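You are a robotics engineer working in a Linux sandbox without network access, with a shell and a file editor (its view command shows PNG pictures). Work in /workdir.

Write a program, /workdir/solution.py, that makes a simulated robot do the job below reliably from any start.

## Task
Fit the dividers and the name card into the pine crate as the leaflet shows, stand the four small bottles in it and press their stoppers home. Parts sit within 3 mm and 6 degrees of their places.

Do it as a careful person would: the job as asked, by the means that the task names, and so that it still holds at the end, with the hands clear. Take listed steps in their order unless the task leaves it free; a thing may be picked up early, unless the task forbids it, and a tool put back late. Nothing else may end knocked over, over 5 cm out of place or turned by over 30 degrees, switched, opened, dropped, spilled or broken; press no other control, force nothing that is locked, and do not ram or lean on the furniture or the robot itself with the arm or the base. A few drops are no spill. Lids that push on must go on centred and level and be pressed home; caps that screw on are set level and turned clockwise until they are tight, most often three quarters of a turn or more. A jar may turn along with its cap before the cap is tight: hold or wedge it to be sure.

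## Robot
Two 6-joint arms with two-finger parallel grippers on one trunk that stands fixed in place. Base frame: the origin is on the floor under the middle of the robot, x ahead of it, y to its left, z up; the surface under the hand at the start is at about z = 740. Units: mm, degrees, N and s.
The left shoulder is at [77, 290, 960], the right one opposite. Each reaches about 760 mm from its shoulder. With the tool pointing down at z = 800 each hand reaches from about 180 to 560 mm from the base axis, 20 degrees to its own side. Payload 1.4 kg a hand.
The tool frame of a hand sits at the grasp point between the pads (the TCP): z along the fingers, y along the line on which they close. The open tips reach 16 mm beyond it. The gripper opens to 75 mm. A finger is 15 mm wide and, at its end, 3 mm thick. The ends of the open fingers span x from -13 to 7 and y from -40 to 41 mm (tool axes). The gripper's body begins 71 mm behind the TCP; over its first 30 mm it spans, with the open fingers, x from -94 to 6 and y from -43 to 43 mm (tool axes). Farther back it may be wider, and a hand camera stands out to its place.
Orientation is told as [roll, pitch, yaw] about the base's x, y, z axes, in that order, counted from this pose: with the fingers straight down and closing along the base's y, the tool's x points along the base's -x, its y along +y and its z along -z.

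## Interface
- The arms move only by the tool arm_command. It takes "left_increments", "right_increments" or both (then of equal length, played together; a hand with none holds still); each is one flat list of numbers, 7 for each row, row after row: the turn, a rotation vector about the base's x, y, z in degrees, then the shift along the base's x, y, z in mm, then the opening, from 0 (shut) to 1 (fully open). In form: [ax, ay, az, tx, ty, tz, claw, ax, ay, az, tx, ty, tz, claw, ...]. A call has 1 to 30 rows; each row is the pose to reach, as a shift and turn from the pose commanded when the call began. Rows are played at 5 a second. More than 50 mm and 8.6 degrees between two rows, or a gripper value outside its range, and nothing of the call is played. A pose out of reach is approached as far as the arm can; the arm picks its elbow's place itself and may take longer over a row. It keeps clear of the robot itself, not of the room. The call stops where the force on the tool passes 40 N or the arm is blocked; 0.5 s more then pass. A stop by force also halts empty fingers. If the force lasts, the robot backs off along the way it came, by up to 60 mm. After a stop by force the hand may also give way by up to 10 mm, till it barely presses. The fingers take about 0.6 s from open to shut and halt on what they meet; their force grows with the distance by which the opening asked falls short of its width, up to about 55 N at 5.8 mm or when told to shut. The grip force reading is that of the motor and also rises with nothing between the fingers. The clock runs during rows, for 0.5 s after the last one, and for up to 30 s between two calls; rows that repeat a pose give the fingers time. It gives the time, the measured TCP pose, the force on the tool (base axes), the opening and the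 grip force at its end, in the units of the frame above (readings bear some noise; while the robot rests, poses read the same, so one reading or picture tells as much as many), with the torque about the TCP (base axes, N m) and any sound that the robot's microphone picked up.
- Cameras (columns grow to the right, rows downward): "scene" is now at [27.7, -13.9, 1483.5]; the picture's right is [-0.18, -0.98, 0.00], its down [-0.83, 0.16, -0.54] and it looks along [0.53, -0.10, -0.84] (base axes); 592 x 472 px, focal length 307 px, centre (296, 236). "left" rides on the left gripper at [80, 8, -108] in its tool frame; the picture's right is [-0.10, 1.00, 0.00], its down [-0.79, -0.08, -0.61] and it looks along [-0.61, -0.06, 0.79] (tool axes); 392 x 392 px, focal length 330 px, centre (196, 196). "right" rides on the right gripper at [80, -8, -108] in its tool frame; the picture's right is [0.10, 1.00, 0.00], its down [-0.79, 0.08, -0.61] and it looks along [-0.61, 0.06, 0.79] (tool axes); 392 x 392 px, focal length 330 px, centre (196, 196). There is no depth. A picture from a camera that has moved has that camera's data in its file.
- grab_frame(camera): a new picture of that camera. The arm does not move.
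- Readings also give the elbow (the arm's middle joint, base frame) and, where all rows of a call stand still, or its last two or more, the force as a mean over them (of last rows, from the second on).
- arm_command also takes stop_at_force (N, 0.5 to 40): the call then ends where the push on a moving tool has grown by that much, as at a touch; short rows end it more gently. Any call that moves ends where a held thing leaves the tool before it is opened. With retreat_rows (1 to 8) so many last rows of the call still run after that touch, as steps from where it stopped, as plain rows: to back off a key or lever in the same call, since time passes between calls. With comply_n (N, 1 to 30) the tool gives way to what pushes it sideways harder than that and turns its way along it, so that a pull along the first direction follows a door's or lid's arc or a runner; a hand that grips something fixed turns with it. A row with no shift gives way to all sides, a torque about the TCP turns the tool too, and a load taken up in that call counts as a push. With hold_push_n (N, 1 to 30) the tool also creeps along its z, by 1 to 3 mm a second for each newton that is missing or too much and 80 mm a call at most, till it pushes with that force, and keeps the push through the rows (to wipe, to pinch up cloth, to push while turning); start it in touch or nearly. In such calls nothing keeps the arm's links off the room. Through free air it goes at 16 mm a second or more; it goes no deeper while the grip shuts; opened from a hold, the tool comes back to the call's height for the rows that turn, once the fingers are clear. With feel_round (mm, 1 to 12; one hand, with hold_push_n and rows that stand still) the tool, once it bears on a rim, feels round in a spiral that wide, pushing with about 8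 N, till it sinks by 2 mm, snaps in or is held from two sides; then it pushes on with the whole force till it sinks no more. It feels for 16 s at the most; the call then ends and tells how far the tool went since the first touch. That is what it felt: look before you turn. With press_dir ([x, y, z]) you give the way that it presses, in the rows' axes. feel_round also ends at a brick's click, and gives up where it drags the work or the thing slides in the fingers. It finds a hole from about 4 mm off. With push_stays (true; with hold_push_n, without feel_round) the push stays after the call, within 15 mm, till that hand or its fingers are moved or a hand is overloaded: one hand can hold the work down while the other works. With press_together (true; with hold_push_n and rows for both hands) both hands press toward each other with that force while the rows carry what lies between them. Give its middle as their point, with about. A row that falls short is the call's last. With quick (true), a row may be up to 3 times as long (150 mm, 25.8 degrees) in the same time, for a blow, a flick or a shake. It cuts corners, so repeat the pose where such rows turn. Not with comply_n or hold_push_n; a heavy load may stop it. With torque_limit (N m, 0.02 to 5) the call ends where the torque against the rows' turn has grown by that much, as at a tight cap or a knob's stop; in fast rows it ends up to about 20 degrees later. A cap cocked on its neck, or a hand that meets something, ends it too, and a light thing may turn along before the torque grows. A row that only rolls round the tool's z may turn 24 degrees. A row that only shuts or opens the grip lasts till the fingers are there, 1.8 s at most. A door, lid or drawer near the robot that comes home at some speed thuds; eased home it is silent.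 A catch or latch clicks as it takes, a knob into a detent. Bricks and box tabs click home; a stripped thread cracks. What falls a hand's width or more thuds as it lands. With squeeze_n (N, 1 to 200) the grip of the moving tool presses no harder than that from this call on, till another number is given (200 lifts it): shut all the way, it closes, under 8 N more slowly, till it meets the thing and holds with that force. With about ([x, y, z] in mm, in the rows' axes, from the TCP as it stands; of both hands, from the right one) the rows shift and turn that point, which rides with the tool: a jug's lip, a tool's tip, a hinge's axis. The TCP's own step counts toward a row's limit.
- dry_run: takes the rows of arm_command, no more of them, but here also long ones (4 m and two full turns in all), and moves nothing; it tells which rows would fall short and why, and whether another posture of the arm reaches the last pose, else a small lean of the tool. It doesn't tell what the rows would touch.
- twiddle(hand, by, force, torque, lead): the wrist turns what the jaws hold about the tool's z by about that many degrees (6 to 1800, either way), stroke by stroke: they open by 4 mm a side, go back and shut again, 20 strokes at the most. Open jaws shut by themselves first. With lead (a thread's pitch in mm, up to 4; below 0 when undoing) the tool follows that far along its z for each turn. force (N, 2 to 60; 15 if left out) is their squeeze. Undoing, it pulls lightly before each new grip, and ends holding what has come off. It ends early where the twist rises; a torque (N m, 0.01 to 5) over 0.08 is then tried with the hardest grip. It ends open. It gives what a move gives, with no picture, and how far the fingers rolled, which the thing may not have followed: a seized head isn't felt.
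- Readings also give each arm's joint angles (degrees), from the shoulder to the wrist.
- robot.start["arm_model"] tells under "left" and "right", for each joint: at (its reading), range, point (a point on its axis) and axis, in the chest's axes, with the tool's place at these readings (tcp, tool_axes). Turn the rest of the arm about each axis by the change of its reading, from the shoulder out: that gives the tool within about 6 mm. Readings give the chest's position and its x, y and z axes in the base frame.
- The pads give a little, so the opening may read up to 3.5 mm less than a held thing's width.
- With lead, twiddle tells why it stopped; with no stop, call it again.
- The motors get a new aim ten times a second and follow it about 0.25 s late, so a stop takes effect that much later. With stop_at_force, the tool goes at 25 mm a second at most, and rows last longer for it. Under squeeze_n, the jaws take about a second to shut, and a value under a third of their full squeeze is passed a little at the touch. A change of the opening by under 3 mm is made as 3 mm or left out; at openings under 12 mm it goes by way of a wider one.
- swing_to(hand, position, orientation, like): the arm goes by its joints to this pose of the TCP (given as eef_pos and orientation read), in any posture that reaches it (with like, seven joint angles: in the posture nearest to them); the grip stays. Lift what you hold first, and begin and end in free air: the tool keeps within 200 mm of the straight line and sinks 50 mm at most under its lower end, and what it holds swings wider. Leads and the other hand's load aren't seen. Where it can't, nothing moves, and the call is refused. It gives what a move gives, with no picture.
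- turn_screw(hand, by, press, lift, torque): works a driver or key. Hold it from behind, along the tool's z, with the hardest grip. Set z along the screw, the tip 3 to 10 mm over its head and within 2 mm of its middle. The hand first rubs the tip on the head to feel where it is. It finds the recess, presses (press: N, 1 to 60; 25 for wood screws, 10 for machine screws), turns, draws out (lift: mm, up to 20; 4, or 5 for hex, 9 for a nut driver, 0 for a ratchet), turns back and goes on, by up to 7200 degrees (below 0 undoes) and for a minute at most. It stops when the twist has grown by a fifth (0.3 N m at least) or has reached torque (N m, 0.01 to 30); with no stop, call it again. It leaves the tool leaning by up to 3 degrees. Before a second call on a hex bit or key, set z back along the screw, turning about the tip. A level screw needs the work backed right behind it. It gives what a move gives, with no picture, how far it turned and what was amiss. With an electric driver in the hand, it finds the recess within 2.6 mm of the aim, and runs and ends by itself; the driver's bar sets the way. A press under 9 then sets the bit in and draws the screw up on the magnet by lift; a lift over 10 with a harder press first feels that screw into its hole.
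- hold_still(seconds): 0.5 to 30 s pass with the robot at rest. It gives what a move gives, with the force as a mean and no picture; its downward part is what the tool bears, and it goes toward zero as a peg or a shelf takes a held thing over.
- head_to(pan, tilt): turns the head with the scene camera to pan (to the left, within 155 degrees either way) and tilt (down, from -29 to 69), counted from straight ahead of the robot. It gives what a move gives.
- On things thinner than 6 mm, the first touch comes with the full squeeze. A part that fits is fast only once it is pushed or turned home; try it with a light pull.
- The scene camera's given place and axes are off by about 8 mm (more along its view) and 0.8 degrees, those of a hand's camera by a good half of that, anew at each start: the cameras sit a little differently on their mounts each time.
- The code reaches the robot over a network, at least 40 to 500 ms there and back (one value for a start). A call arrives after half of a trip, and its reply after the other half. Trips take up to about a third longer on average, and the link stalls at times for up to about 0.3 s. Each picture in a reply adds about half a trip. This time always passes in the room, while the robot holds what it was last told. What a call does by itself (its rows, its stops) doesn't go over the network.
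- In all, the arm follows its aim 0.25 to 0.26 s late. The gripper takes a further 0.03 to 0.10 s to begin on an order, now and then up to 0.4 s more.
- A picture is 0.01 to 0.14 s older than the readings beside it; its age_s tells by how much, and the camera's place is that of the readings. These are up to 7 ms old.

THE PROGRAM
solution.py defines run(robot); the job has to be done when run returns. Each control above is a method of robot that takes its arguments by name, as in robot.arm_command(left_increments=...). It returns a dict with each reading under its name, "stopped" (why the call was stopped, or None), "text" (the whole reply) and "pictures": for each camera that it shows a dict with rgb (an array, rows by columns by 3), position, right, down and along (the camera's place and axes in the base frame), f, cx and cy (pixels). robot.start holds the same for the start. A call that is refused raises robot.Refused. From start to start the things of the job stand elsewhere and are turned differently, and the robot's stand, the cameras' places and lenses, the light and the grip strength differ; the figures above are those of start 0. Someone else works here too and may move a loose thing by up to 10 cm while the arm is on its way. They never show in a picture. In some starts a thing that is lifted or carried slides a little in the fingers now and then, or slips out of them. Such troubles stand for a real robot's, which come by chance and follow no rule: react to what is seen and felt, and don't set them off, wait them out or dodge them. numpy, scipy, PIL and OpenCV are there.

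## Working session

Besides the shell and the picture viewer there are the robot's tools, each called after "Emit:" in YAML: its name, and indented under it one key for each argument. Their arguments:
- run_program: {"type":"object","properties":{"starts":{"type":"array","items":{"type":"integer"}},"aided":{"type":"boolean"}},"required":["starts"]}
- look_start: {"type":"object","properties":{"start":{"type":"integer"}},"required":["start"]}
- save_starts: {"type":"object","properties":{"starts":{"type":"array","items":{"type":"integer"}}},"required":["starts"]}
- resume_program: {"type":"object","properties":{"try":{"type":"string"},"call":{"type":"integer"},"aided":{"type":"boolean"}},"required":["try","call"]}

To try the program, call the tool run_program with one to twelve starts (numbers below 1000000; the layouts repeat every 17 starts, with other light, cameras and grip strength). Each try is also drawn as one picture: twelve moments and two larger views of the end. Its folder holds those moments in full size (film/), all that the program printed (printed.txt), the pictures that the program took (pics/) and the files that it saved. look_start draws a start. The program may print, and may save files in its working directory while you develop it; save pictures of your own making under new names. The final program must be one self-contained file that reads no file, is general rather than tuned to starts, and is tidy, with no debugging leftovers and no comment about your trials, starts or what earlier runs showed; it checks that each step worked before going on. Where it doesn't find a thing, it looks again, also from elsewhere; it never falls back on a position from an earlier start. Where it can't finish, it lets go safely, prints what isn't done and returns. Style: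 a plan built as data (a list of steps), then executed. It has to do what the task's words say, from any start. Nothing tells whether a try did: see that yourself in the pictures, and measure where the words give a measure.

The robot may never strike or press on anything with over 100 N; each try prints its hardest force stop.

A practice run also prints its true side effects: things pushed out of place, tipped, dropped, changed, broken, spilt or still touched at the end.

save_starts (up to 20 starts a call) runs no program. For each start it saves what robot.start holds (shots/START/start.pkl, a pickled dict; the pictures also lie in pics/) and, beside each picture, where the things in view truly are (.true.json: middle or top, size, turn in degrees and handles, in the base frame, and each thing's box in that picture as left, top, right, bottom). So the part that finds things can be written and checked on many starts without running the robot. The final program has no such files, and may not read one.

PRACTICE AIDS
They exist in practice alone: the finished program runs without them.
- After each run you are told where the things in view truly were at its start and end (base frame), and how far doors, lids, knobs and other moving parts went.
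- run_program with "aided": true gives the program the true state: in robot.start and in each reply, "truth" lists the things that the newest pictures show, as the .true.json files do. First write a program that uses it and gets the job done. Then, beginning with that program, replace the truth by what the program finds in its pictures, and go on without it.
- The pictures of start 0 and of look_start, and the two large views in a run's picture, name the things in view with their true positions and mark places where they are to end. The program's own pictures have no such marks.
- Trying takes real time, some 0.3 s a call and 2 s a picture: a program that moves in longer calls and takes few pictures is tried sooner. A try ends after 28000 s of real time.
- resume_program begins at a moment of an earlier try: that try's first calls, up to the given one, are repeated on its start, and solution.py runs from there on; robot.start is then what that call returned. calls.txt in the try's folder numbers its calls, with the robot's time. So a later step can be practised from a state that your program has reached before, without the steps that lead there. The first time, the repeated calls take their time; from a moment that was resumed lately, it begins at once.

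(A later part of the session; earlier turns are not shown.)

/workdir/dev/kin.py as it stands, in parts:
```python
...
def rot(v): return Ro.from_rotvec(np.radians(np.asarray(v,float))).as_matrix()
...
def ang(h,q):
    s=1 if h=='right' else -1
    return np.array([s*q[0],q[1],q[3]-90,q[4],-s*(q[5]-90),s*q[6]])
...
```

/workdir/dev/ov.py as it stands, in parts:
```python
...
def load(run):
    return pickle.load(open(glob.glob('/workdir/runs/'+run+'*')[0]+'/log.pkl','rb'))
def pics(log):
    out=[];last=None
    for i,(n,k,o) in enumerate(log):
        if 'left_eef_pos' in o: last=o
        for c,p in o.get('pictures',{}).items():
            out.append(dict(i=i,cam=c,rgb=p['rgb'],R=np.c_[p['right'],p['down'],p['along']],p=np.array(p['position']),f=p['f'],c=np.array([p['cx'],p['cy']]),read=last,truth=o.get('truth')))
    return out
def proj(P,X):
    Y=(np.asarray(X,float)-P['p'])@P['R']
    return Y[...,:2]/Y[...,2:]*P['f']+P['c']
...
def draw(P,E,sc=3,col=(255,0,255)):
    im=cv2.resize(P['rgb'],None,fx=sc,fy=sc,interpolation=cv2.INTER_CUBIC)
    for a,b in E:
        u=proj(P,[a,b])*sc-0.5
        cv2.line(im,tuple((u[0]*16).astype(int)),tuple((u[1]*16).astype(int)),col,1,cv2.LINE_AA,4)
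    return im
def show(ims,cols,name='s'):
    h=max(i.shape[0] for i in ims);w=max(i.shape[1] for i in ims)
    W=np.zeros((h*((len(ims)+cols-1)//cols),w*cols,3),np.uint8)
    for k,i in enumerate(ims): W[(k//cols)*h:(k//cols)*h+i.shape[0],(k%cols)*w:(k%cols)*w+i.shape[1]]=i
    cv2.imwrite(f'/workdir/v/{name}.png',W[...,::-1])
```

```bash
cd /workdir; cat > dev/fit0.py <<'E'
from ov import *
from scipy.ndimage import map_coordinates, gaussian_filter1d
def crate_edges(g):
    ox,oy,h,ix,iy,fz=g[:6]
    E=[]
    for s in (1,-1):
        E+=[([s*ox,-oy,h],[s*ox,oy,h],[s,0,0],[0,0,1],0),([-ox,s*oy,h],[ox,s*oy,h],[0,s,0],[0,0,1],0)]
        E+=[([s*ix,-iy,h],[s*ix,iy,h],[-s,0,0],[0,0,1],1),([-ix,s*iy,h],[ix,s*iy,h],[0,-s,0],[0,0,1],1)]
        E+=[([s*ox,-30,0],[s*ox,30,0],[s,0,0],[0,0,-1],2),([-25,s*oy,0],[25,s*oy,0],[0,s,0],[0,0,-1],2)]
        for t in (1,-1): E+=[([s*ox,t*oy,12],[s*ox,t*oy,h],[s,0,0],[0,t,0],0)]
    return E
def samples(g,n=24):
    X=[];T=[];A=[];B=[];K=[]
    for a,b,na,nb,k in crate_edges(g):
        a=np.array(a,float);b=np.array(b,float);m=n if (abs(a[2]-b[2])<1 and k<2) else n//2
        for t in np.linspace(.04,.96,m): X.append(a+(b-a)*t);T.append((b-a)/np.linalg.norm(b-a));A.append(na);B.append(nb);K.append(k)
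    return [np.array(v,float) for v in (X,T,A,B,K)]
def hit(c,X,lo,hi):
    d=X-c;d=np.where(np.abs(d)<1e-9,1e-9,d)
    t0=(np.array(lo)-c)/d;t1=(np.array(hi)-c)/d
    a=np.minimum(t0,t1).max(1);b=np.maximum(t0,t1).min(1)
    return (a<b)&(a<1-1.5/np.linalg.norm(d,axis=1))&(b>0)
def fmask(cam):
    m=np.ones((392,392),np.uint8)
    for poly in ([[0,255],[70,195],[100,135],[135,150],[135,392],[0,392]],[[392,240],[325,185],[300,125],[275,135],[285,392],[392,392]],[[0,355],[200,355],[205,310],[392,300],[392,392],[0,392]]):
        p=np.array(poly); 
        if cam=='right': p[:,0]=392-p[:,0]
        cv2.fillPoly(m,[p],0)
    return m
def feat(rgb):
    L=np.log(rgb.astype(np.float32)+12)
    return L
def search(F,uv,n,reach,mode):
    s=np.arange(-reach-3,reach+3.01,.5);t=np.c_[-n[:,1],n[:,0]]
    P=uv[:,None,None]+s[None,:,None,None]*n[:,None,None]+np.arange(-2,3)[None,None,:,None]*t[:,None,None]-.5
    V=cv2.remap(F,P[...,0].reshape(len(uv),-1).astype(np.float32),P[...,1].reshape(len(uv),-1).astype(np.float32),cv2.INTER_LINEAR,borderMode=cv2.BORDER_REPLICATE).reshape(len(uv),len(s),5,3).mean(2)
    G=gaussian_filter1d(V,1.6,axis=1,order=1)*2
    if mode=='green': S=(G[...,1]-G[...,0])*3
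    else: S=np.linalg.norm(G,axis=2)
    a,b,c=S[:,:-2],S[:,1:-1],S[:,2:]
    pk=(b>a)&(b>=c)&(b>0.035)&(np.abs(s[1:-1])<=reach)
    off=s[1:-1]+.25*(a-c)/np.minimum(a-2*b+c,-1e-9)
    return off,np.where(pk,b,0)
G0=np.array([65.5,74.5,70,57.5,67.5,8,1.0])
def contour(g,c,S):
    X,T,A,B,K=S
    v=c-X;v/=np.linalg.norm(v,axis=1)[:,None]
    fa=(A*v).sum(1);fb=(B*v).sum(1)
    sil=(fa>0)!=(fb>0)
    N=np.cross(T,v);N/=np.linalg.norm(N,axis=1)[:,None];N*=np.sign((N*(A+B)).sum(1))[:,None]
    r=g[6]
    mid=(A+B)/2**.5
    w=np.clip(np.minimum(fa,fb)/.7,0,1)[:,None]
    D=N*(1-w)+mid*w;D/=np.linalg.norm(D,axis=1)[:,None]
    Y=X-r*(A+B)+r*D
    return Y,N,sil,(fa>0)|(fb>0),np.minimum(abs(fa),abs(fb))
def fitview(P,C,g=G0,dbg=False):
    F=feat(P['rgb']);M=fmask(P['cam']);S=samples(g)
    tcp=np.array(P['read'][P['cam']+'_eef_pos'])
    def pose(x):
        R=rot(x[:3]);return dict(P,R=R@P['R'],p=tcp+R@(P['p']-tcp)+x[3:]-C)
    x=np.zeros(6);W=1/np.array([4,4,4,8,8,8.])
    ox,oy,h,ix,iy=g[:5]
    for reach,mode in [(30,'green'),(15,'green'),(7,'green'),(4,'any'),(2.5,'any'),(2,'any')]:
        Q=pose(x);Y,N,sil,vis,graze=contour(g,Q['p'],S);K=S[4]
        for lo,hi in [([ix,-oy,0],[ox,oy,h]),([-ox,-oy,0],[-ix,oy,h]),([-ox,iy,0],[ox,oy,h]),([-ox,-oy,0],[ox,-iy,h]),([-ox-12,-40,25],[-ox,40,55])]:
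            vis&=~hit(Q['p'],S[0],lo,hi)
        uv=proj(Q,Y);vis&=(uv.min(1)>4)&(uv.max(1)<388)
        vis&=M[np.clip(uv[:,1],0,391).astype(int),np.clip(uv[:,0],0,391).astype(int)]>0
        if mode=='green': vis&=sil&(K!=1)
        else: vis&=(graze>.08)&(sil|(K==1))
        Y=Y[vis];uv=uv[vis]
        if len(Y)<10: return None
        t=proj(Q,Y+S[1][vis])-uv;t/=np.linalg.norm(t,axis=1)[:,None];n=np.c_[-t[:,1],t[:,0]]
        n*=np.sign(((proj(Q,Y+N[vis])-uv)*n).sum(1))[:,None]
        off,st=search(F,uv,n,reach,mode)
        st=np.where(st>.4*st.max(1,keepdims=True),st,0)
        for sc in reach*np.array([.6,.4,.25,.2,.2]):
            f=lambda x:((proj(pose(x),Y)-uv)*n).sum(1)
            r0=f(x);J=np.array([(f(x+e*.01)-r0)/.01 for e in np.eye(6)]).T
            d=off-r0[:,None];k=np.argmax(st/(1+(d/sc)**2),1);i=np.arange(len(k))
            d=d[i,k];w=(st[i,k]>0)/(1+(d/sc)**2)**2/max(sc,.4)**2/3
            H=J.T@(J*w[:,None])+np.diag(W**2)
            x=x+np.linalg.solve(H,J.T@(w*d)-W**2*x)
    good=(st[i,k]>0)&(abs(d)<1)
    Q=pose(x)
    return dict(x=x,Q=Q,idx=np.where(vis)[0][good],uv=(uv+n*off[i,k][:,None])[good],n=n[good],frac=good.mean(),rms=d[good].std(),cov=np.linalg.inv(H))
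def crate_at(log):
    for n,k,o in log:
        for t in o.get('truth') or []:
            if t['name']=='long divider': return np.array(t['centre'][:2]+[749])+[20,-230,0]
if __name__=='__main__':
    np.set_printoptions(precision=1,suppress=True,linewidth=170)
    log=load('005_start7');C=crate_at(log);ims=[]
    for P in pics(log):
        if P['cam']=='scene' or P['i']==0: continue
        r=fitview(P,C)
        if r is None: continue
        print(P['i'],P['cam'],r['x'],len(r['idx']),'%.2f %.2f'%(r['frac'],r['rms']),np.sqrt(np.diag(r['cov'])),ang(P['cam'],P['read'][P['cam']+'_joint angles']))
        im=draw(r['Q'],[e[:2] for e in crate_edges(G0)],1)
        for u in r['uv']: im[int(u[1]),int(u[0])]=(0,255,255)
        ims.append(im)
    show(ims[::3][:12],4)
E
cd dev; python3 fit0.py
```

```text
8 left [-1.2  3.2  1.8 -4.5  0.1 -1. ] 114 0.79 0.36 [0.1 0.1 0.1 0.3 0.3 0.4] [-10.8  17.9  14.2  40.2 -25.5  38.6]
10 left [-1.4  2.4  2.6  1.9  1.3  1.2] 153 1.00 0.26 [0.2 0.2 0.1 0.6 0.7 0.7] [-12.4  28.9 -20.7  81.8 -19.3 -12.8]
12 left [ 0.9  1.8  3.5 -2.5  3.1 -4.3] 80 0.98 0.32 [0.4 0.3 0.2 0.3 0.8 0.7] [-33.6  47.  -26.8  65.1  17.1  22.7]
14 left [-2.5  3.1  1.2 -4.7 -1.3 -2.1] 114 0.81 0.31 [0.1 0.1 0.2 0.6 0.4 0.3] [ -2.9   5.2  40.   13.  -29.9  36.2]
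16 left [-0.4  1.9  3.2  2.9  0.7 -0.6] 161 0.94 0.34 [0.3 0.1 0.1 0.3 0.7 0.3] [-20.5  43.6 -30.9  76.1  -5.3 -34.8]
18 left [-0.   0.9  3.4  5.5  4.2 -4.1] 111 0.83 0.28 [0.1 0.2 0.1 0.2 0.2 0.4] [-30.8  42.  -22.8  71.    8.9 -86.6]
20 left [-0.5  1.8  2.6  0.6  1.4 -5. ] 169 0.98 0.32 [0.3 0.1 0.2 0.5 1.2 0.5] [-43.1   5.7   7.3  61.8  15.6 -48.6]
22 left [-1.7  2.6  2.1 -3.6  2.2 -4. ] 109 0.89 0.46 [0.1 0.2 0.2 0.3 0.3 0.4] [-24.7  16.6  17.   35.    0.9  12.9]
24 left [-1.1  1.8  1.4 -2.6 -2.2 -5.7] 92 0.80 0.38 [0.2 0.1 0.4 0.7 1.7 0.7] [-38.2  -7.6  42.1  25.7  12.8 -25. ]
26 left [-0.2  1.7  3.1 -5.6  7.8 -4.8] 127 0.86 0.29 [0.1 0.3 0.1 0.6 0.2 0.3] [-28.7  46.9 -33.8  75.3  -1.8  83.4]
28 left [-2.   2.4  1.4 -3.8  2.5 -4.4] 129 0.90 0.37 [0.1 0.1 0.3 0.6 0.7 0.6] [-25.5 -11.   43.6  25.3  -0.7  -3.4]
30 left [-1.1  3.1  2.2 -2.8  4.3 -6.2] 99 0.86 0.23 [0.1 0.4 0.2 0.8 0.2 0.4] [-24.2  31.7  -2.8  45.    2.5  47.7]
32 left [-2.1  3.2  1.6 -3.4 -2.   1.7] 149 0.87 0.35 [0.1 0.1 0.2 0.5 0.4 0.4] [  4.7  21.1  10.8  48.4 -39.5  51.3]
34 left [ 0.8  2.1  3.4 -2.9  1.9 -6.3] 116 1.00 0.23 [0.6 0.7 0.2 1.8 2.4 0.7] [-33.7  48.5 -50.6  87.1  12.7  52.6]
36 left [-0.8  2.1  2.3 -5.2  3.4 -6.5] 136 0.94 0.36 [0.1 0.2 0.1 0.4 0.4 0.5] [-28.2  14.9   8.7  53.7   7.4  42.3]
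38 left [-0.4  1.9  3.1  5.8  2.2 -1.2] 82 0.69 0.19 [0.3 0.4 0.1 0.5 0.4 0.3] [-15.6  49.7 -28.9  72.7 -15.4 -77.6]
40 left [-1.3  3.4  1.8 -4.1  2.  -2.8] 106 0.93 0.34 [0.1 0.3 0.2 1.1 0.4 0.4] [-12.6  27.1   1.8  47.9 -15.7  57. ]
42 left [-2.4  3.4  0.8 -3.8 -0.7  0.9] 121 0.76 0.33 [0.1 0.1 0.2 0.3 0.3 0.2] [ -3.7  21.3  28.3   7.9 -39.1  17.5]
44 left [-2.1  3.   1.9 -2.7  0.5 -0.9] 117 0.85 0.35 [0.1 0.1 0.2 0.5 0.4 0.4] [ -6.9  11.4  25.4  33.1 -22.7  25. ]
46 left [ 2.5  2.8  1.6 -5.1  0.2 -4.7] 57 0.79 0.45 [0.9 0.6 0.8 2.8 0.2 1.7] [-24.5  54.3 -38.3  71.2 -14.4  84.6]
48 left [-0.6  2.8  2.8 -2.6  3.1 -3.3] 163 0.98 0.33 [0.1 0.3 0.1 0.8 0.3 0.4] [-22.8  44.  -39.6  85.9   1.1  54.7]
50 left [-0.2  1.9  3.1 -6.4  5.2 -3.3] 93 0.84 0.17 [0.1 0.4 0.2 1.1 0.3 0.5] [-15.6  46.9 -32.7  78.3 -11.9  98.6]
56 right [-1.2  1.3 -1.5 -0.1 -8.1 -8. ] 125 0.86 0.18 [0.1 0.2 0.1 0.6 0.2 0.3] [ 35.8  50.6 -43.8  71.9   8.1 -67.8]
58 right [-1.3  2.  -1.2 -1.2 -0.1 -7.9] 82 0.71 0.19 [0.1 0.2 0.2 0.8 0.4 0.3] [ 25.8  45.7 -22.7  42.9  30.6 -14. ]
60 right [-2.1  0.3 -1.3  2.8 -4.2 -6.3] 86 0.87 0.38 [0.4 0.3 0.3 0.5 1.9 1.5] [ 49.   50.  -52.9  81.5 -12.8  24. ]
62 right [ -1.3   1.6  -1.5  -2.6  -8.8 -10.6] 141 0.85 0.24 [0.1 0.3 0.1 0.7 0.2 0.3] [ 38.5  58.8 -66.   83.2  10.7 -58.2]
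64 right [-1.3  1.8 -1.3 -2.5 -2.9 -7.6] 104 0.82 0.18 [0.1 0.2 0.2 0.5 0.4 0.3] [ 27.6  44.1 -20.   48.1  21.7 -41.7]
66 right [-0.7  2.7 -0.  -0.6 -2.4 -7.5] 106 0.83 0.31 [0.1 0.2 0.3 0.4 0.4 0.2] [ 22.8  42.2  -8.8  35.8  39.7 -43.1]
68 right [ -1.2   1.5  -1.4   0.7  -7.1 -10.6] 120 0.82 0.29 [0.1 0.1 0.1 0.2 0.2 0.2] [ 39.6  42.6 -14.8  31.2   7.5 -38.4]
70 right [-1.1  1.3 -1.2 -1.6 -5.  -7.9] 111 0.77 0.30 [0.1 0.2 0.2 0.6 0.2 0.3] [ 37.   57.3 -52.2  72.4   2.1 -50.1]
72 right [-1.6  1.6 -1.1 -0.5 -2.  -7.9] 108 0.77 0.21 [0.1 0.1 0.1 0.3 0.3 0.4] [ 30.9  36.2 -15.7  47.9  21.2   0.1]
74 right [-1.3  0.7 -1.2  2.  -7.3 -7.6] 85 0.73 0.19 [0.1 0.2 0.1 0.3 0.3 0.5] [ 45.5  50.3 -40.2  65.6  -6.   -8. ]
76 right [-0.8  2.7 -0.3  3.  -7.2 -7.6] 95 0.83 0.35 [0.2 0.4 0.2 1.3 0.2 0.6] [ 44.9  54.3 -45.2  59.5  -3.2 -27.5]
78 right [-2.5  0.7 -1.2  2.5 -1.9 -7.6] 132 0.98 0.37 [0.3 0.2 0.2 0.5 1.2 0.6] [ 44.6  39.1 -39.6  75.3  -1.   54. ]
80 right [-1.5  2.  -0.8  1.3 -2.2 -5.6] 86 0.80 0.19 [0.1 0.4 0.3 1.7 0.5 0.6] [ 29.1  53.9 -48.4  77.3  22.2 -20.3]
82 right [-1.   2.  -1.3 -2.6 -2.2 -8.5] 131 0.82 0.24 [0.1 0.2 0.1 0.5 0.4 0.4] [ 25.1  32.3  -5.6  44.4  24.3 -57.9]
84 right [-1.3  1.9 -1.4 -0.8 -5.4 -8.8] 122 0.83 0.28 [0.1 0.2 0.2 0.4 0.2 0.2] [ 30.1  39.4 -11.4  35.5  21.1 -44.2]
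86 right [-1.5  1.9 -1.3 -2.3 -2.6 -7.3] 119 0.80 0.24 [0.1 0.2 0.1 0.3 0.2 0.2] [ 29.   49.5 -32.3  56.1  29.4 -38.4]
```

View /workdir/v/s.png

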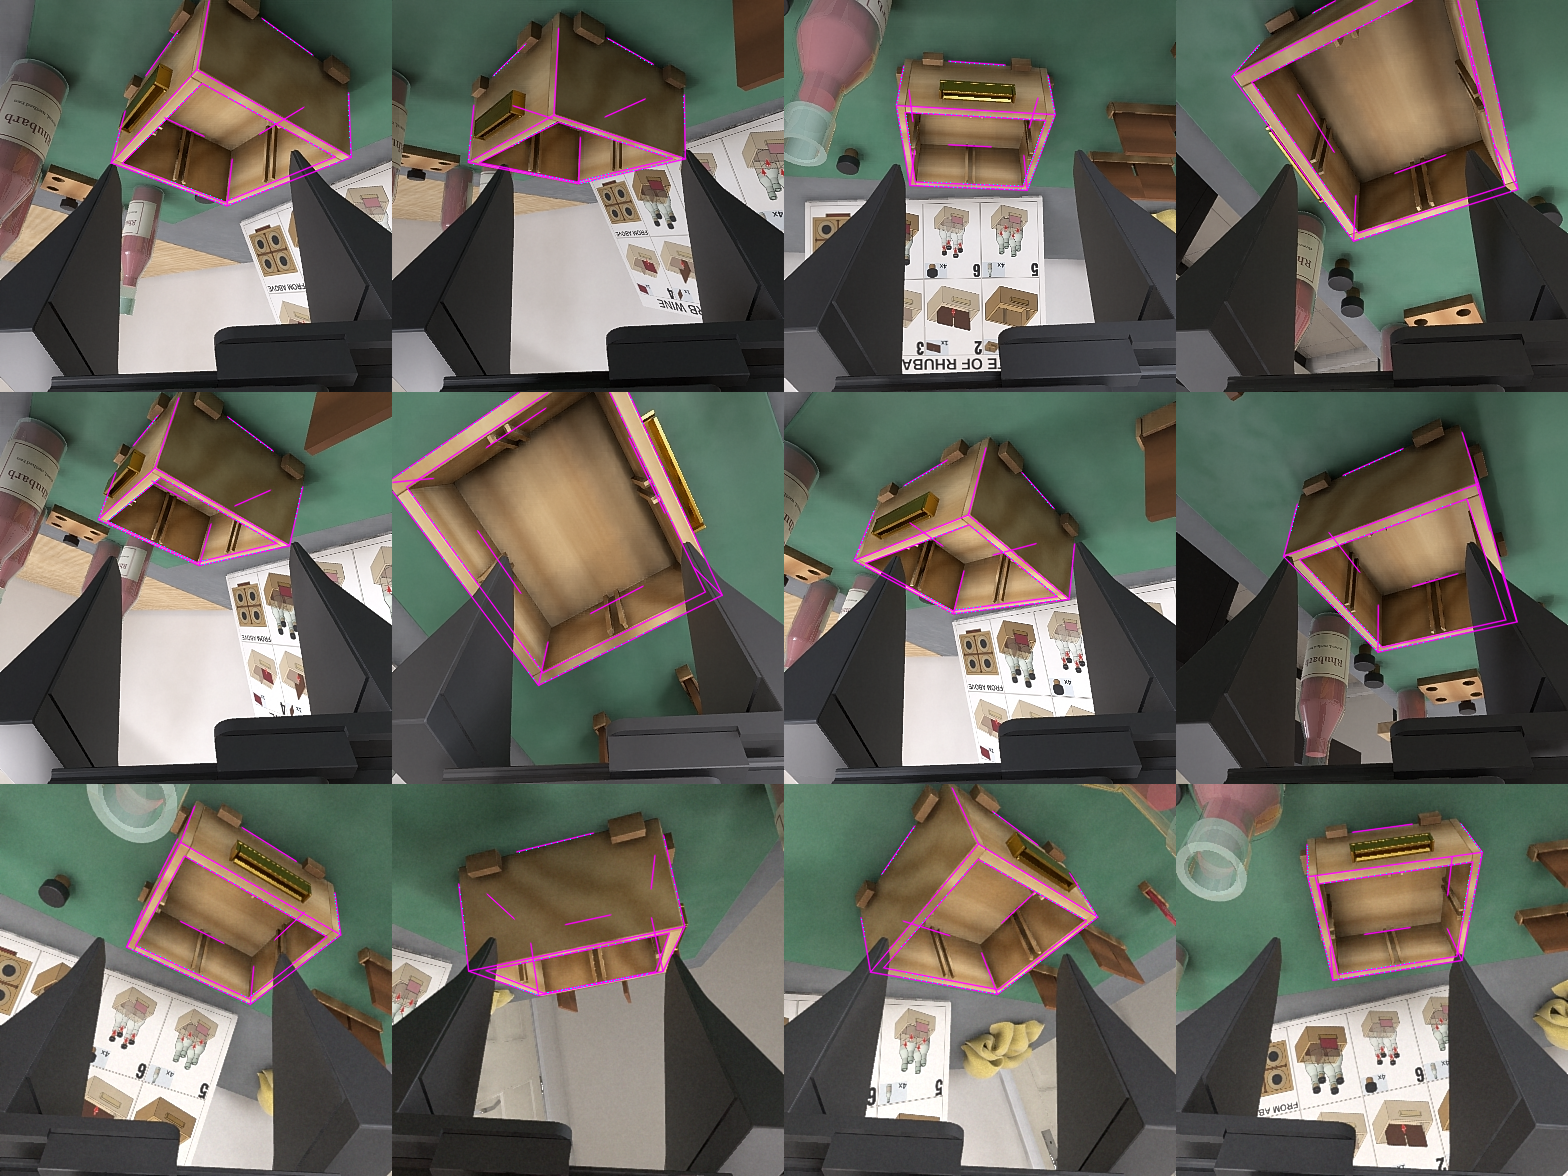

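```bash
cd /workdir/dev; python3 - <<'E'
s=open('fit0.py').read()
s=s.replace("L=np.log(rgb.astype(np.float32)+12)","L=rgb.astype(np.float32)+12")
s=s.replace("""    G=gaussian_filter1d(V,1.6,axis=1,order=1)*2
    if mode=='green': S=(G[...,1]-G[...,0])*3
    else: S=np.linalg.norm(G,axis=2)""","""    G=gaussian_filter1d(np.log(V) if mode=='green' else V/V.mean((1,2),keepdims=True),1.6,axis=1,order=1)*2
    if mode=='green': S=(G[...,1]-G[...,0])*3
    else: S=np.linalg.norm(G,axis=2)""")
open('fit0.py','w').write(s)
E
cat > ba.py <<'E'
from fit0 import *
np.set_printoptions(precision=2,suppress=True,linewidth=170)
D=[]
for run in ('005_start7','005_start0','005_start9','005_start12'):
    log=load(run);C=crate_at(log)
    D+=[dict(P,C=C,run=run) for P in pics(log) if P['cam']!='scene' and P['i']>0]
g=G0.copy();g[3]=58.5
for it in range(4):
    H=np.zeros((7,7));b=np.zeros(7);rr=[]
    for P in D:
        r=P['fit']=fitview(P,P['C'],g)
        if r is None or r['frac']<.6 or len(r['idx'])<60: P['fit']=None;continue
        Q=r['Q']
        def f(z):
            gg=g+z[6:];Y=contour(gg,Q['p'],samples(gg))[0][r['idx']]
            return ((proj(dict(Q,R=rot(z[:3])@Q['R'],p=Q['p']+z[3:6]),Y)-r['uv'])*r['n']).sum(1)
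        r0=f(np.zeros(13));J=np.array([(f(e*.01)-r0)/.01 for e in np.eye(13)]).T
        w=1/(1+(r0/.4)**2);rr.append(r0)
        A=J.T@(J*w[:,None]);c=J.T@(w*r0)
        K=np.linalg.solve(A[:6,:6]+1e-3*np.eye(6),A[:6,6:])
        H+=A[6:,6:]-A[6:,:6]@K;b+=c[6:]-K.T@c[:6]
    H[1,1]+=1e9;H[5,5]+=1e9
    g=g-np.linalg.solve(H,b);rr=np.concatenate(rr)
    print(g,rr.std(),len(rr),sum(P['fit'] is not None for P in D),len(D),np.mean([P['fit']['frac'] for P in D if P['fit']]))
for P in D: del P['rgb']
pickle.dump((g,D),open('cal.pkl','wb'))
E
time python3 ba.py
```

```text
[65.58 74.5  70.03 58.3  66.91  8.    0.93] 0.3402680297025861 15668 147 152 0.7937059438561183
[65.58 74.5  69.87 58.09 66.68  8.    0.66] 0.33353436361986866 17322 148 152 0.8700254214595471
[65.56 74.5  69.63 57.94 66.66  8.    0.29] 0.30852592173282983 18151 149 152 0.9037875635212873
[65.53 74.5  69.36 57.8  66.72  8.   -0.08] 0.2864040469509405 18516 148 152 0.9263889866402368
real	0m38.603s
user	0m34.449s
sys	0m0.965s
```

```bash
cd /workdir/dev; sed -i 's/^g=G0.copy();g\[3\]=58.5/g=np.array([65.5,74.5,69.3,57.6,66.7,8,0.])/; s/range(4)/range(4)/' ba.py; cat >> ba.py <<'E'
S=samples(g);res={}
for P in D:
    r=P['fit']
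    if not r: continue
    Y,N,sil,vis,gr=contour(g,r['Q']['p'],S);i=r['idx']
    e=((r['uv']-proj(r['Q'],Y[i]))*r['n']).sum(1)
    for k,v in zip(i,e): res.setdefault((tuple(S[2][k].astype(int).tolist()),tuple(S[3][k].astype(int).tolist()),int(S[4][k]),bool(sil[k])),[]).append(v)
for k in sorted(res): print(k,len(res[k]),'%.2f %.2f'%(np.mean(res[k]),np.std(res[k])))
E
python3 ba.py
```

```text
[65.51 74.5  69.18 57.62 66.77  8.   -0.26] 0.25726074639905816 18948 149 152 0.943860605363983
[65.52 74.5  69.13 57.62 66.81  8.   -0.39] 0.25627093135018014 19012 150 152 0.9412283017387254
[65.51 74.5  69.09 57.62 66.83  8.   -0.46] 0.2554728897164819 18961 149 152 0.9458084445103081
[65.51 74.5  69.08 57.61 66.84  8.   -0.49] 0.25567768227885873 18972 149 152 0.9462783122512184
((-1, 0, 0), (0, -1, 0), 0, True) 652 -0.15 0.25
((-1, 0, 0), (0, 0, -1), 2, True) 363 -0.06 0.19
((-1, 0, 0), (0, 0, 1), 0, True) 680 -0.07 0.21
((-1, 0, 0), (0, 0, 1), 1, False) 2311 0.02 0.41
((-1, 0, 0), (0, 0, 1), 1, True) 101 -0.01 0.14
((-1, 0, 0), (0, 1, 0), 0, True) 517 -0.21 0.35
((0, -1, 0), (0, 0, -1), 2, True) 487 -0.05 0.27
((0, -1, 0), (0, 0, 1), 0, True) 1357 0.02 0.18
((0, -1, 0), (0, 0, 1), 1, False) 1468 -0.03 0.23
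((0, -1, 0), (0, 0, 1), 1, True) 979 -0.01 0.19
((0, 1, 0), (0, 0, -1), 2, True) 485 0.01 0.15
((0, 1, 0), (0, 0, 1), 0, True) 1474 0.11 0.18
((0, 1, 0), (0, 0, 1), 1, False) 1366 0.03 0.18
((0, 1, 0), (0, 0, 1), 1, True) 1155 -0.01 0.20
((1, 0, 0), (0, -1, 0), 0, True) 451 -0.05 0.22
((1, 0, 0), (0, 0, -1), 2, True) 62 0.10 0.28
((1, 0, 0), (0, 0, 1), 0, True) 2489 0.10 0.21
((1, 0, 0), (0, 0, 1), 1, False) 654 -0.08 0.32
((1, 0, 0), (0, 0, 1), 1, True) 1585 -0.02 0.18
((1, 0, 0), (0, 1, 0), 0, True) 336 -0.12 0.21
```

```bash
cd /workdir/dev; cat > km.py <<'E'
from fit0 import *
from scipy.optimize import least_squares
np.set_printoptions(precision=2,suppress=True,linewidth=190)
g,D=pickle.load(open('cal.pkl','rb'))
def mount(P):
    h=P['cam'];R=rpy(P['read'][h+'_orientation']);p=np.array(P['read'][h+'_eef_pos'])
    return R.T@P['R'],R.T@(P['p']-p)
def frames(h,a):
    out=[];R=np.eye(3);p=BASE[h].copy()
    for j,(pre,ax) in enumerate([([0,0,0],2),([20,0,0],1),([0,0,264],1),([245,0,60],1),([74,0,0],2),([0,0,0],0)]):
        p=p+R@pre;e=np.eye(3)[ax];out.append((p,R@e));R=R@rot(e*a[j])
    return out,R,p
def grav(h,a):
    F,R,p=frames(h,a)
    ms=[(1,(F[1][0]+F[2][0])/2,1.3),(2,(F[2][0]+F[3][0])/2,1.0),(3,F[3][0]*.3+F[4][0]*.7,.45),(4,p,.4),(5,p+R@[70,0,-8],.75)]
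    return np.array([sum(np.cross(c-F[j][0],[0,0,-9.81*m])@F[j][1] for k,c,m in ms if k>=j)/1000 for j in range(6)])
if __name__=='__main__':
  for run in ('005_start7','005_start0','005_start9','005_start12'):
    for h in BASE:
        V=[P for P in D if P['run']==run and P['cam']==h and P['fit'] and P['fit']['frac']>.8]
        M=[mount(P) for P in V];Rm=Ro.from_matrix([m[0] for m in M]).mean().as_matrix();pm=np.mean([m[1] for m in M],0)
        for P in V:
            R=P['R']@Rm.T;u,_,v=np.linalg.svd(R);R=u@v
            P['a']=ik(h,R,P['p']-R@pm);P['tau']=grav(h,P['a'])
            P['F']=np.array(P['read'][h+'_wrist_force'])
        print(run,h,len(V),'mount',rv(Rm),pm,np.std([m[1] for m in M],0))
        def err(z,P):
            R,p=fk(h,P['a']+z[:6]+z[12:18]*P['tau']+z[18:24]*np.tanh(P['tau']/.05))
            Rc=R@rot(z[6:9])@Rm;pc=p+R@(pm+z[9:12])
            Q=P['fit']['Q'];tcp=np.array(P['read'][h+'_eef_pos'])
            dR=Rc@P['R'].T
            x=np.r_[rv(dR),pc-tcp-dR@(P['p']-tcp)+z[24:27]]
            return x-P['fit']['x']
        for name,sig in [('off',[0,0,0]),('off+comp',[1,0,0]),('off+comp+base',[1,0,1]),('all',[1,1,1])]:
            pri=np.r_[[3]*6,[.5]*3,[4]*3,np.array([.1,.2,.2,.5,.5,.5])*sig[0]+1e-6,[.5*sig[1]+1e-6]*6,[5*sig[2]+1e-6]*3]
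            Ls=[np.linalg.cholesky(np.linalg.inv(P['fit']['cov']*2+np.diag([.1,.1,.1,.4,.4,.4])**2)).T for P in V]
            r=least_squares(lambda y:np.r_[np.concatenate([L@err(y*pri,P) for L,P in zip(Ls,V)]),y],np.zeros(27),loss='soft_l1')
            z=r.x*pri;E=np.array([err(z,P) for P in V])
            print('  ',name.ljust(14),'%.0f'%r.cost,'rms',np.sqrt((E**2).mean(0)),'off',z[:6],'cam',z[6:12]);
            if name=='all':print(' '*20,z[12:18],z[18:24],z[24:])
E
python3 km.py
```

```text
005_start7 left 22 mount [-28.48 -31.36  91.73] [  79.89    8.17 -107.77] [0.39 0.33 0.5 ]
   off            131 rms [0.61 0.32 0.32 1.47 1.39 1.19] off [ 1.15  0.06  0.4   0.49 -1.27 -1.98] cam [ 0.48  0.92  0.01 -3.88 -1.92 -0.08]
   off+comp       89 rms [0.4  0.26 0.33 1.12 1.2  1.11] off [ 1.05  0.13 -2.42  1.06 -1.05 -1.98] cam [ 0.4   0.5   0.01 -2.79 -1.97  0.88]
   off+comp+base  80 rms [0.33 0.2  0.31 0.98 1.25 0.97] off [ 0.87 -1.15 -1.55  1.12 -1.09 -2.11] cam [ 0.35  0.47  0.01 -2.44 -2.17 -0.43]
   all            73 rms [0.33 0.23 0.31 0.94 1.15 0.98] off [ 0.95 -1.18 -1.18  1.15 -1.08 -2.03] cam [ 0.33  0.49  0.01 -2.39 -2.02 -0.38]
                     [ 0.    0.1   0.34  0.46 -2.07 -0.01] [ 0.   -0.03 -0.03  0.09  0.28 -0.12] [ 4.71 -0.89 -1.71]
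005_start7 right 16 mount [-30.58 -27.7   81.04] [  80.94   -7.84 -108.31] [0.29 0.62 0.33]
   off            83 rms [0.28 0.21 0.19 1.25 1.42 1.06] off [-0.36  0.86 -1.15  2.13 -0.92  0.91] cam [-0.05  0.08 -0.02 -0.92  1.36  4.5 ]
   off+comp       68 rms [0.26 0.22 0.17 0.95 1.24 0.94] off [-0.35  1.76 -1.43  2.04 -0.97  0.88] cam [ 0.05 -0.01 -0.03 -0.18  1.65  3.67]
   off+comp+base  50 rms [0.16 0.1  0.16 0.82 1.06 0.66] off [-0.02 -0.89  0.51  2.34 -0.85  1.09] cam [ 0.29 -0.25 -0.06  1.91  3.12  2.44]
   all            49 rms [0.15 0.09 0.14 0.86 1.05 0.67] off [-0.04 -0.91  0.52  2.23 -0.82  1.09] cam [ 0.31 -0.28 -0.06  2.11  3.12  2.63]
                     [ 0.    0.07 -0.07  0.44 -0.79  0.01] [ 0.   -0.02  0.01  0.07  0.13  0.35] [ 9.47  2.88 -2.95]
005_start0 left 20 mount [-28.43 -31.34  91.75] [  79.93    8.17 -107.6 ] [0.78 0.33 0.43]
   off            160 rms [0.61 0.58 0.25 1.63 2.22 1.91] off [-1.2  -0.55  1.01 -2.27  1.15  0.75] cam [-0.69 -0.41  0.13  0.58 -4.65  0.02]
   off+comp       88 rms [0.28 0.53 0.21 1.4  1.3  0.63] off [-0.83 -3.99  3.53 -3.18  0.52  1.01] cam [-0.57  0.33  0.12 -2.4  -3.88  2.16]
   off+comp+base  50 rms [0.17 0.2  0.16 0.69 1.12 0.51] off [ 0.1  -1.2   0.95 -3.    0.69  1.85] cam [-0.37  0.35  0.12 -2.89 -2.8   1.65]
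   all            47 rms [0.18 0.19 0.16 0.61 1.08 0.52] off [ 0.12 -0.75  0.75 -3.17  0.71  1.88] cam [-0.37  0.34  0.11 -3.05 -2.34  1.51]
                     [ 0.    0.07 -0.08  0.43  0.47  0.01] [ 0.   -0.02  0.02  0.22 -0.01  0.12] [-12.42  -4.57   1.67]
005_start0 right 16 mount [-30.58 -27.73  81.07] [  81.11   -7.88 -108.33] [0.25 0.83 0.29]
   off            70 rms [0.28 0.33 0.22 1.65 1.19 1.1 ] off [ 0.54  0.4  -0.22  0.62 -2.7   0.55] cam [ 0.57  0.65  0.01 -7.29  0.47 -1.71]
   off+comp       49 rms [0.21 0.35 0.2  1.45 1.   0.78] off [ 0.63  1.2  -2.57  1.15 -2.98  0.64] cam [ 0.45  0.37  0.   -5.92  0.59 -1.37]
   off+comp+base  35 rms [0.18 0.28 0.22 1.24 0.98 0.46] off [ 0.33  0.11 -0.49  1.08 -2.9   0.28] cam [ 0.5   0.07 -0.01 -3.73  0.74 -0.95]
   all            32 rms [0.18 0.28 0.23 1.28 0.99 0.46] off [ 0.27  0.05 -0.3   0.87 -2.87  0.21] cam [ 0.47  0.07 -0.02 -3.28  0.8  -0.21]
                     [-0.    0.04  0.05  0.56 -0.1  -0.01] [ 0.    0.   -0.01  0.15  0.14 -0.14] [3.31 5.63 3.25]
005_start9 left 17 mount [-28.49 -31.36  91.7 ] [  80.09    8.1  -107.67] [0.52 0.49 0.19]
   off            178 rms [0.75 0.74 0.27 3.29 2.74 2.1 ] off [ 0.74  1.52 -0.66  1.83  0.61  4.07] cam [ 0.04  0.88  0.06  4.75  0.5  -9.25]
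   off+comp       131 rms [0.6  0.56 0.26 2.24 2.32 2.  ] off [ 0.7   3.93 -4.28  3.04  0.66  4.07] cam [-0.11  0.52  0.07  6.93  0.04 -9.64]
   off+comp+base  66 rms [0.37 0.38 0.32 1.39 2.36 1.88] off [ 0.25 -1.89  0.25  2.93  0.63  3.72] cam [-0.31  0.25  0.11  9.27 -1.07 -6.71]
   all            61 rms [0.4  0.4  0.32 1.33 2.44 1.8 ] off [ 0.14 -1.64  0.71  2.6   0.59  3.6 ] cam [-0.23  0.21  0.11  9.53 -1.11 -4.52]
                     [0.   0.15 0.11 0.4  0.08 0.  ] [-0.   -0.04  0.02  0.15  0.21  0.05] [15.74 -3.79  0.92]
005_start9 right 16 mount [-30.58 -27.68  81.05] [  80.65   -7.89 -108.02] [0.45 0.79 0.36]
   off            72 rms [0.42 0.39 0.22 1.1  1.42 1.11] off [ 0.68 -0.07  0.31 -1.17 -0.69  0.7 ] cam [ 0.27  0.32 -0.08 -0.09  4.58 -5.3 ]
   off+comp       45 rms [0.26 0.32 0.21 0.95 0.92 0.54] off [ 0.53 -1.8   1.12 -1.51 -0.45  0.58] cam [ 0.22  0.6  -0.08 -1.39  4.18 -4.24]
   off+comp+base  31 rms [0.11 0.18 0.19 0.64 0.69 0.53] off [ 0.04 -0.52 -0.2  -1.36 -0.53  0.19] cam [ 0.02  0.7  -0.08 -2.1   3.19 -4.54]
   all            31 rms [0.12 0.18 0.19 0.64 0.68 0.52] off [ 0.04 -0.54 -0.12 -1.39 -0.54  0.19] cam [ 0.01  0.71 -0.08 -2.11  3.21 -4.61]
                     [-0.    0.05  0.03  0.25  0.15  0.  ] [ 0.   -0.01 -0.   -0.02 -0.02  0.02] [-6.06  1.22  0.02]
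005_start12 left 21 mount [-28.44 -31.41  91.74] [  79.69    8.12 -107.58] [0.28 0.24 0.17]
   off            101 rms [0.4  0.37 0.25 1.46 1.47 1.19] off [ 0.41 -0.23  0.57  0.2   0.51 -2.26] cam [-0.69  0.16  0.03 -0.77 -3.13 -6.58]
   off+comp       69 rms [0.28 0.34 0.25 1.03 1.18 1.1 ] off [ 0.38  0.47  0.32  0.48  0.46 -2.3 ] cam [-0.67 -0.12  0.03 -0.07 -2.76 -6.77]
   off+comp+base  56 rms [0.26 0.28 0.23 0.71 0.93 1.05] off [ 0.4  -0.73  1.31  0.38  0.45 -2.27] cam [-0.57 -0.24  0.01  0.75 -2.11 -7.45]
   all            53 rms [0.26 0.27 0.22 0.71 0.94 1.02] off [ 0.38 -0.45  1.6   0.38  0.46 -2.28] cam [-0.56 -0.25  0.02  0.83 -2.18 -7.1 ]
                     [-0.    0.03 -0.15  0.15 -0.4   0.01] [ 0.   -0.01  0.04  0.09 -0.03  0.24] [ 3.98 -1.55  0.55]
005_start12 right 15 mount [-30.54 -27.74  81.05] [  80.31   -8.98 -107.92] [0.65 0.45 0.35]
   off            57 rms [0.33 0.36 0.24 1.04 0.97 1.73] off [-0.71  0.64  0.49  0.82  0.09 -1.45] cam [ 0.23  0.61  0.05 -1.64 -2.85 -7.55]
   off+comp       50 rms [0.29 0.29 0.23 0.87 0.87 1.58] off [-0.79  1.43  0.14  0.88  0.3  -1.52] cam [ 0.31  0.52  0.04 -1.23 -2.81 -8.91]
   off+comp+base  42 rms [0.21 0.23 0.22 0.79 0.55 1.41] off [-0.33  0.38  1.35  1.06  0.23 -1.04] cam [ 0.41  0.3   0.04  0.86 -2.22 -8.45]
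   all            42 rms [0.21 0.23 0.22 0.8  0.55 1.41] off [-0.33  0.39  1.3   1.03  0.23 -1.04] cam [ 0.41  0.31  0.04  0.81 -2.22 -8.55]
                     [ 0.    0.01 -0.07 -0.07 -0.06  0.  ] [ 0.    0.01  0.03  0.03 -0.01  0.04] [6.63 0.64 1.35]
```

```bash
cd /workdir/dev; cat > km2.py <<'E'
from km import *
import sys
S=samples(g)
def fkx(h,a,dl):
    R=Rz(a[0]);p=BASE[h]+R@[20,0,0]
    R=R@Ry(a[1]);p=p+R@[0,0,264+dl[0]]
    R=R@Ry(a[2]);p=p+R@[245+dl[1],0,60]
    R=R@Ry(a[3]);p=p+R@[74+dl[2],0,0]
    R=R@Rz(a[4])@Rx(a[5]);p=p+R@[166.3,0,-44]
    return R@TOOL,p
for run in ('005_start7','005_start0','005_start9','005_start12'):
    log=load(run)
    for h in BASE:
        V=[P for P in D if P['run']==run and P['cam']==h and P['fit'] and P['fit']['frac']>.85]
        Rm,pm=mount(dict(pics(log[:1])[[p['cam'] for p in pics(log[:1])].index(h)]))
        u,_,v=np.linalg.svd(Rm);Rm=u@v
        for P in V:
            R=P['R']@Rm.T;u,_,v=np.linalg.svd(R);R=u@v
            P['a']=ik(h,R,P['p']-R@pm);P['tau']=grav(h,P['a'])
            P['Y']=contour(g,P['fit']['Q']['p'],S)[0][P['fit']['idx']][::2]+P['C']
            P['lag']=ik(h,*log[P['i']][1]['cmd'][h])-P['a']
        def err(z,P):
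            R,p=fkx(h,P['a']+z[:6]+z[15:21]*P['tau']+z[21:27]*np.tanh(P['tau']/.05)+z[33:39]*P['lag'],z[30:33])
            B=rot(z[27:30]);R=B@R;p=B@(p-BASE[h])+BASE[h]
            Q=dict(P,R=R@rot(z[6:9])@Rm,p=p+R@(pm+z[9:12])+z[12:15])
            return ((proj(Q,P['Y'])-P['fit']['uv'][::2])*P['fit']['n'][::2]).sum(1)
        print(run,h,len(V),pm,rv(Rm))
        for name,sg in [('base',[0,0,0,0,0]),('comp',[1,0,0,0,0]),('c+backl',[1,1,0,0,0]),('c+brot',[1,0,1,0,0]),('c+len',[1,0,0,1,0]),('c+lag',[1,0,0,0,1]),('all',[1,1,1,1,1])]:
            pri=np.r_[[3]*6,[.5]*3,[4]*3,[10]*3,np.array([.1,.2,.2,.5,.5,.5])*sg[0],[.5*sg[1]]*6,[1*sg[2]]*3,[3*sg[3]]*3,[.5*sg[4]]*6]
            on=pri>0
            def Z(y):
                z=np.zeros(39);z[on]=y*pri[on];return z
            r=least_squares(lambda y:np.r_[np.concatenate([err(Z(y),P) for P in V])/2,y],np.zeros(on.sum()),method='lm',xtol=1e-3,ftol=1e-3)
            z=Z(r.x);E=np.concatenate([err(z,P) for P in V])
            print('  ',name.ljust(8),'%.2f'%E.std(),end='')
        print('\n   ',z[:6],z[6:12],z[12:15],'\n    comp',z[15:21],'bl',z[21:27],'brot',z[27:30],'len',z[30:33],'lag',z[33:])
E
time python3 km2.py
```

```text
005_start7 left 21 [  79.59    7.92 -107.5 ] [-28.48 -31.4   91.68]
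   base     1.14   comp     1.01   c+backl  0.82   c+brot   0.94   c+len    1.00   c+lag    0.89   all      0.67
    [ 0.51 -0.59  0.51  1.   -1.51 -2.44] [ 0.53  0.4  -0.02 -1.23 -1.53  2.84] [ 6.04  2.19 -1.07] 
    comp [ 0.    0.09  0.1   0.22 -0.15 -0.02] bl [ 0.   -0.02  0.01  0.08  0.27 -0.41] brot [ 0.32 -1.09  0.06] len [ 1.24  1.04 -1.56] lag [-0.41 -0.05 -0.04 -0.06 -0.18 -0.27]
005_start7 right 16 [  80.3    -9.14 -107.62] [-30.55 -27.71  81.03]
   base     1.21   comp     1.16   c+backl  1.10   c+brot   1.10   c+len    1.15   c+lag    0.60   all      0.51
    [ 0.12 -1.48  1.29  1.8  -0.34  1.53] [ 0.11 -0.25 -0.03  1.73  1.91 -0.61] [13.36  3.45 -6.74] 
    comp [0.   0.1  0.03 0.34 0.11 0.01] bl [ 0.   -0.04  0.04  0.09  0.18  0.12] brot [ 0.06 -1.1   0.01] len [ 0.43 -0.46  2.71] lag [-0.69 -0.18 -0.23 -0.12  0.21 -0.56]
005_start0 left 20 [  79.31    7.88 -107.71] [-28.5  -31.31  91.79]
   base     0.99   comp     0.93   c+backl  0.87   c+brot   0.92   c+len    0.92   c+lag    0.79   all      0.64
    [ 0.02  0.3   1.01 -3.02  0.48  1.64] [-0.09  0.5   0.08 -4.31 -1.39 -4.6 ] [-12.06  -4.4   -5.08] 
    comp [ 0.    0.07 -0.18  0.08  0.47  0.01] bl [ 0.    0.01  0.03  0.34 -0.08  0.28] brot [-0.15 -1.34  0.  ] len [-2.26  1.34 -0.1 ] lag [-0.52  0.05  0.02  0.02 -0.02  0.11]
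005_start0 right 15 [  80.9    -9.14 -107.32] [-30.65 -27.72  81.11]
   base     0.82   comp     0.69   c+backl  0.63   c+brot   0.61   c+len    0.67   c+lag    0.49   all      0.35
    [ 0.57  1.49 -0.63  1.07 -2.65  0.67] [ 0.14 -0.16  0.03 -1.52 -0.21  0.69] [2.79 2.58 1.72] 
    comp [ 0.   -0.   -0.03  0.57 -0.03  0.01] bl [ 0.    0.04 -0.02  0.06  0.16  0.13] brot [-0.45 -0.7   0.06] len [ 2.14 -0.28 -1.92] lag [-0.29 -0.02  0.04  0.03  0.19  0.29]
005_start9 left 17 [  79.32    7.96 -108.05] [-28.41 -31.29  91.67]
   base     1.16   comp     0.94   c+backl  0.93   c+brot   0.74   c+len    0.91   c+lag    0.79   all      0.57
    [-0.01  0.95  0.69  2.2  -0.14  3.39] [ 0.04  0.14  0.11 10.35  0.2  -5.91] [14.22 -1.71  3.63] 
    comp [ 0.    0.01  0.05  0.02  0.85 -0.02] bl [ 0.    0.03  0.02  0.15  0.06 -0.37] brot [ 0.62 -1.15 -0.  ] len [-1.7   0.36  0.12] lag [-0.76  0.03 -0.01  0.02 -0.28 -0.42]
005_start9 right 15 [  80.26   -8.9  -107.77] [-30.53 -27.66  81.07]
   base     0.76   comp     0.69   c+backl  0.67   c+brot   0.69   c+len    0.66   c+lag    0.57   all      0.50
    [ 0.24  0.87 -2.13 -0.83 -0.59  0.45] [ 0.15  0.25 -0.12 -0.67  3.87 -3.39] [-9.35 -2.38  0.68] 
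    comp [ 0.   -0.01  0.17 -0.02  0.02 -0.01] bl [ 0.    0.02 -0.06  0.11 -0.04 -0.14] brot [-0.35 -0.05  0.03] len [3.18 0.68 0.98] lag [-0.32 -0.05 -0.04 -0.12  0.06  0.04]
005_start12 left 18 [  79.64    8.15 -107.76] [-28.48 -31.39  91.75]
   base     0.84   comp     0.79   c+backl  0.77   c+brot   0.70   c+len    0.77   c+lag    0.62   all      0.51
    [ 0.35  0.17  1.11  0.67  0.32 -2.37] [-0.39 -0.1  -0.01  0.56 -1.59 -6.3 ] [ 1.86 -1.82 -0.93] 
    comp [ 0.    0.04 -0.07 -0.03 -0.05  0.01] bl [0.   0.   0.03 0.03 0.11 0.16] brot [ 0.18 -1.07  0.04] len [ 1.38  2.06 -0.74] lag [-0.13 -0.04  0.01  0.02  0.29 -0.15]
005_start12 right 15 [  79.8    -9.73 -107.8 ] [-30.56 -27.73  81.13]
   base     0.70   comp     0.69   c+backl  0.68   c+brot   0.61   c+len    0.66   c+lag    0.59   all      0.44
    [-0.05  0.73  1.48  1.58  0.52 -0.51] [-0.01  0.16  0.1   3.45 -3.56 -6.34] [ 8.87 -1.13 -0.35] 
    comp [ 0.    0.02 -0.1   0.09  0.05  0.02] bl [0.   0.02 0.04 0.04 0.24 0.37] brot [ 0.04 -1.19 -0.01] len [3.94 0.67 0.01] lag [-0.54 -0.05 -0.02 -0.01 -0.08  0.08]
real	0m16.091s
user	0m14.079s
sys	0m0.460s
```

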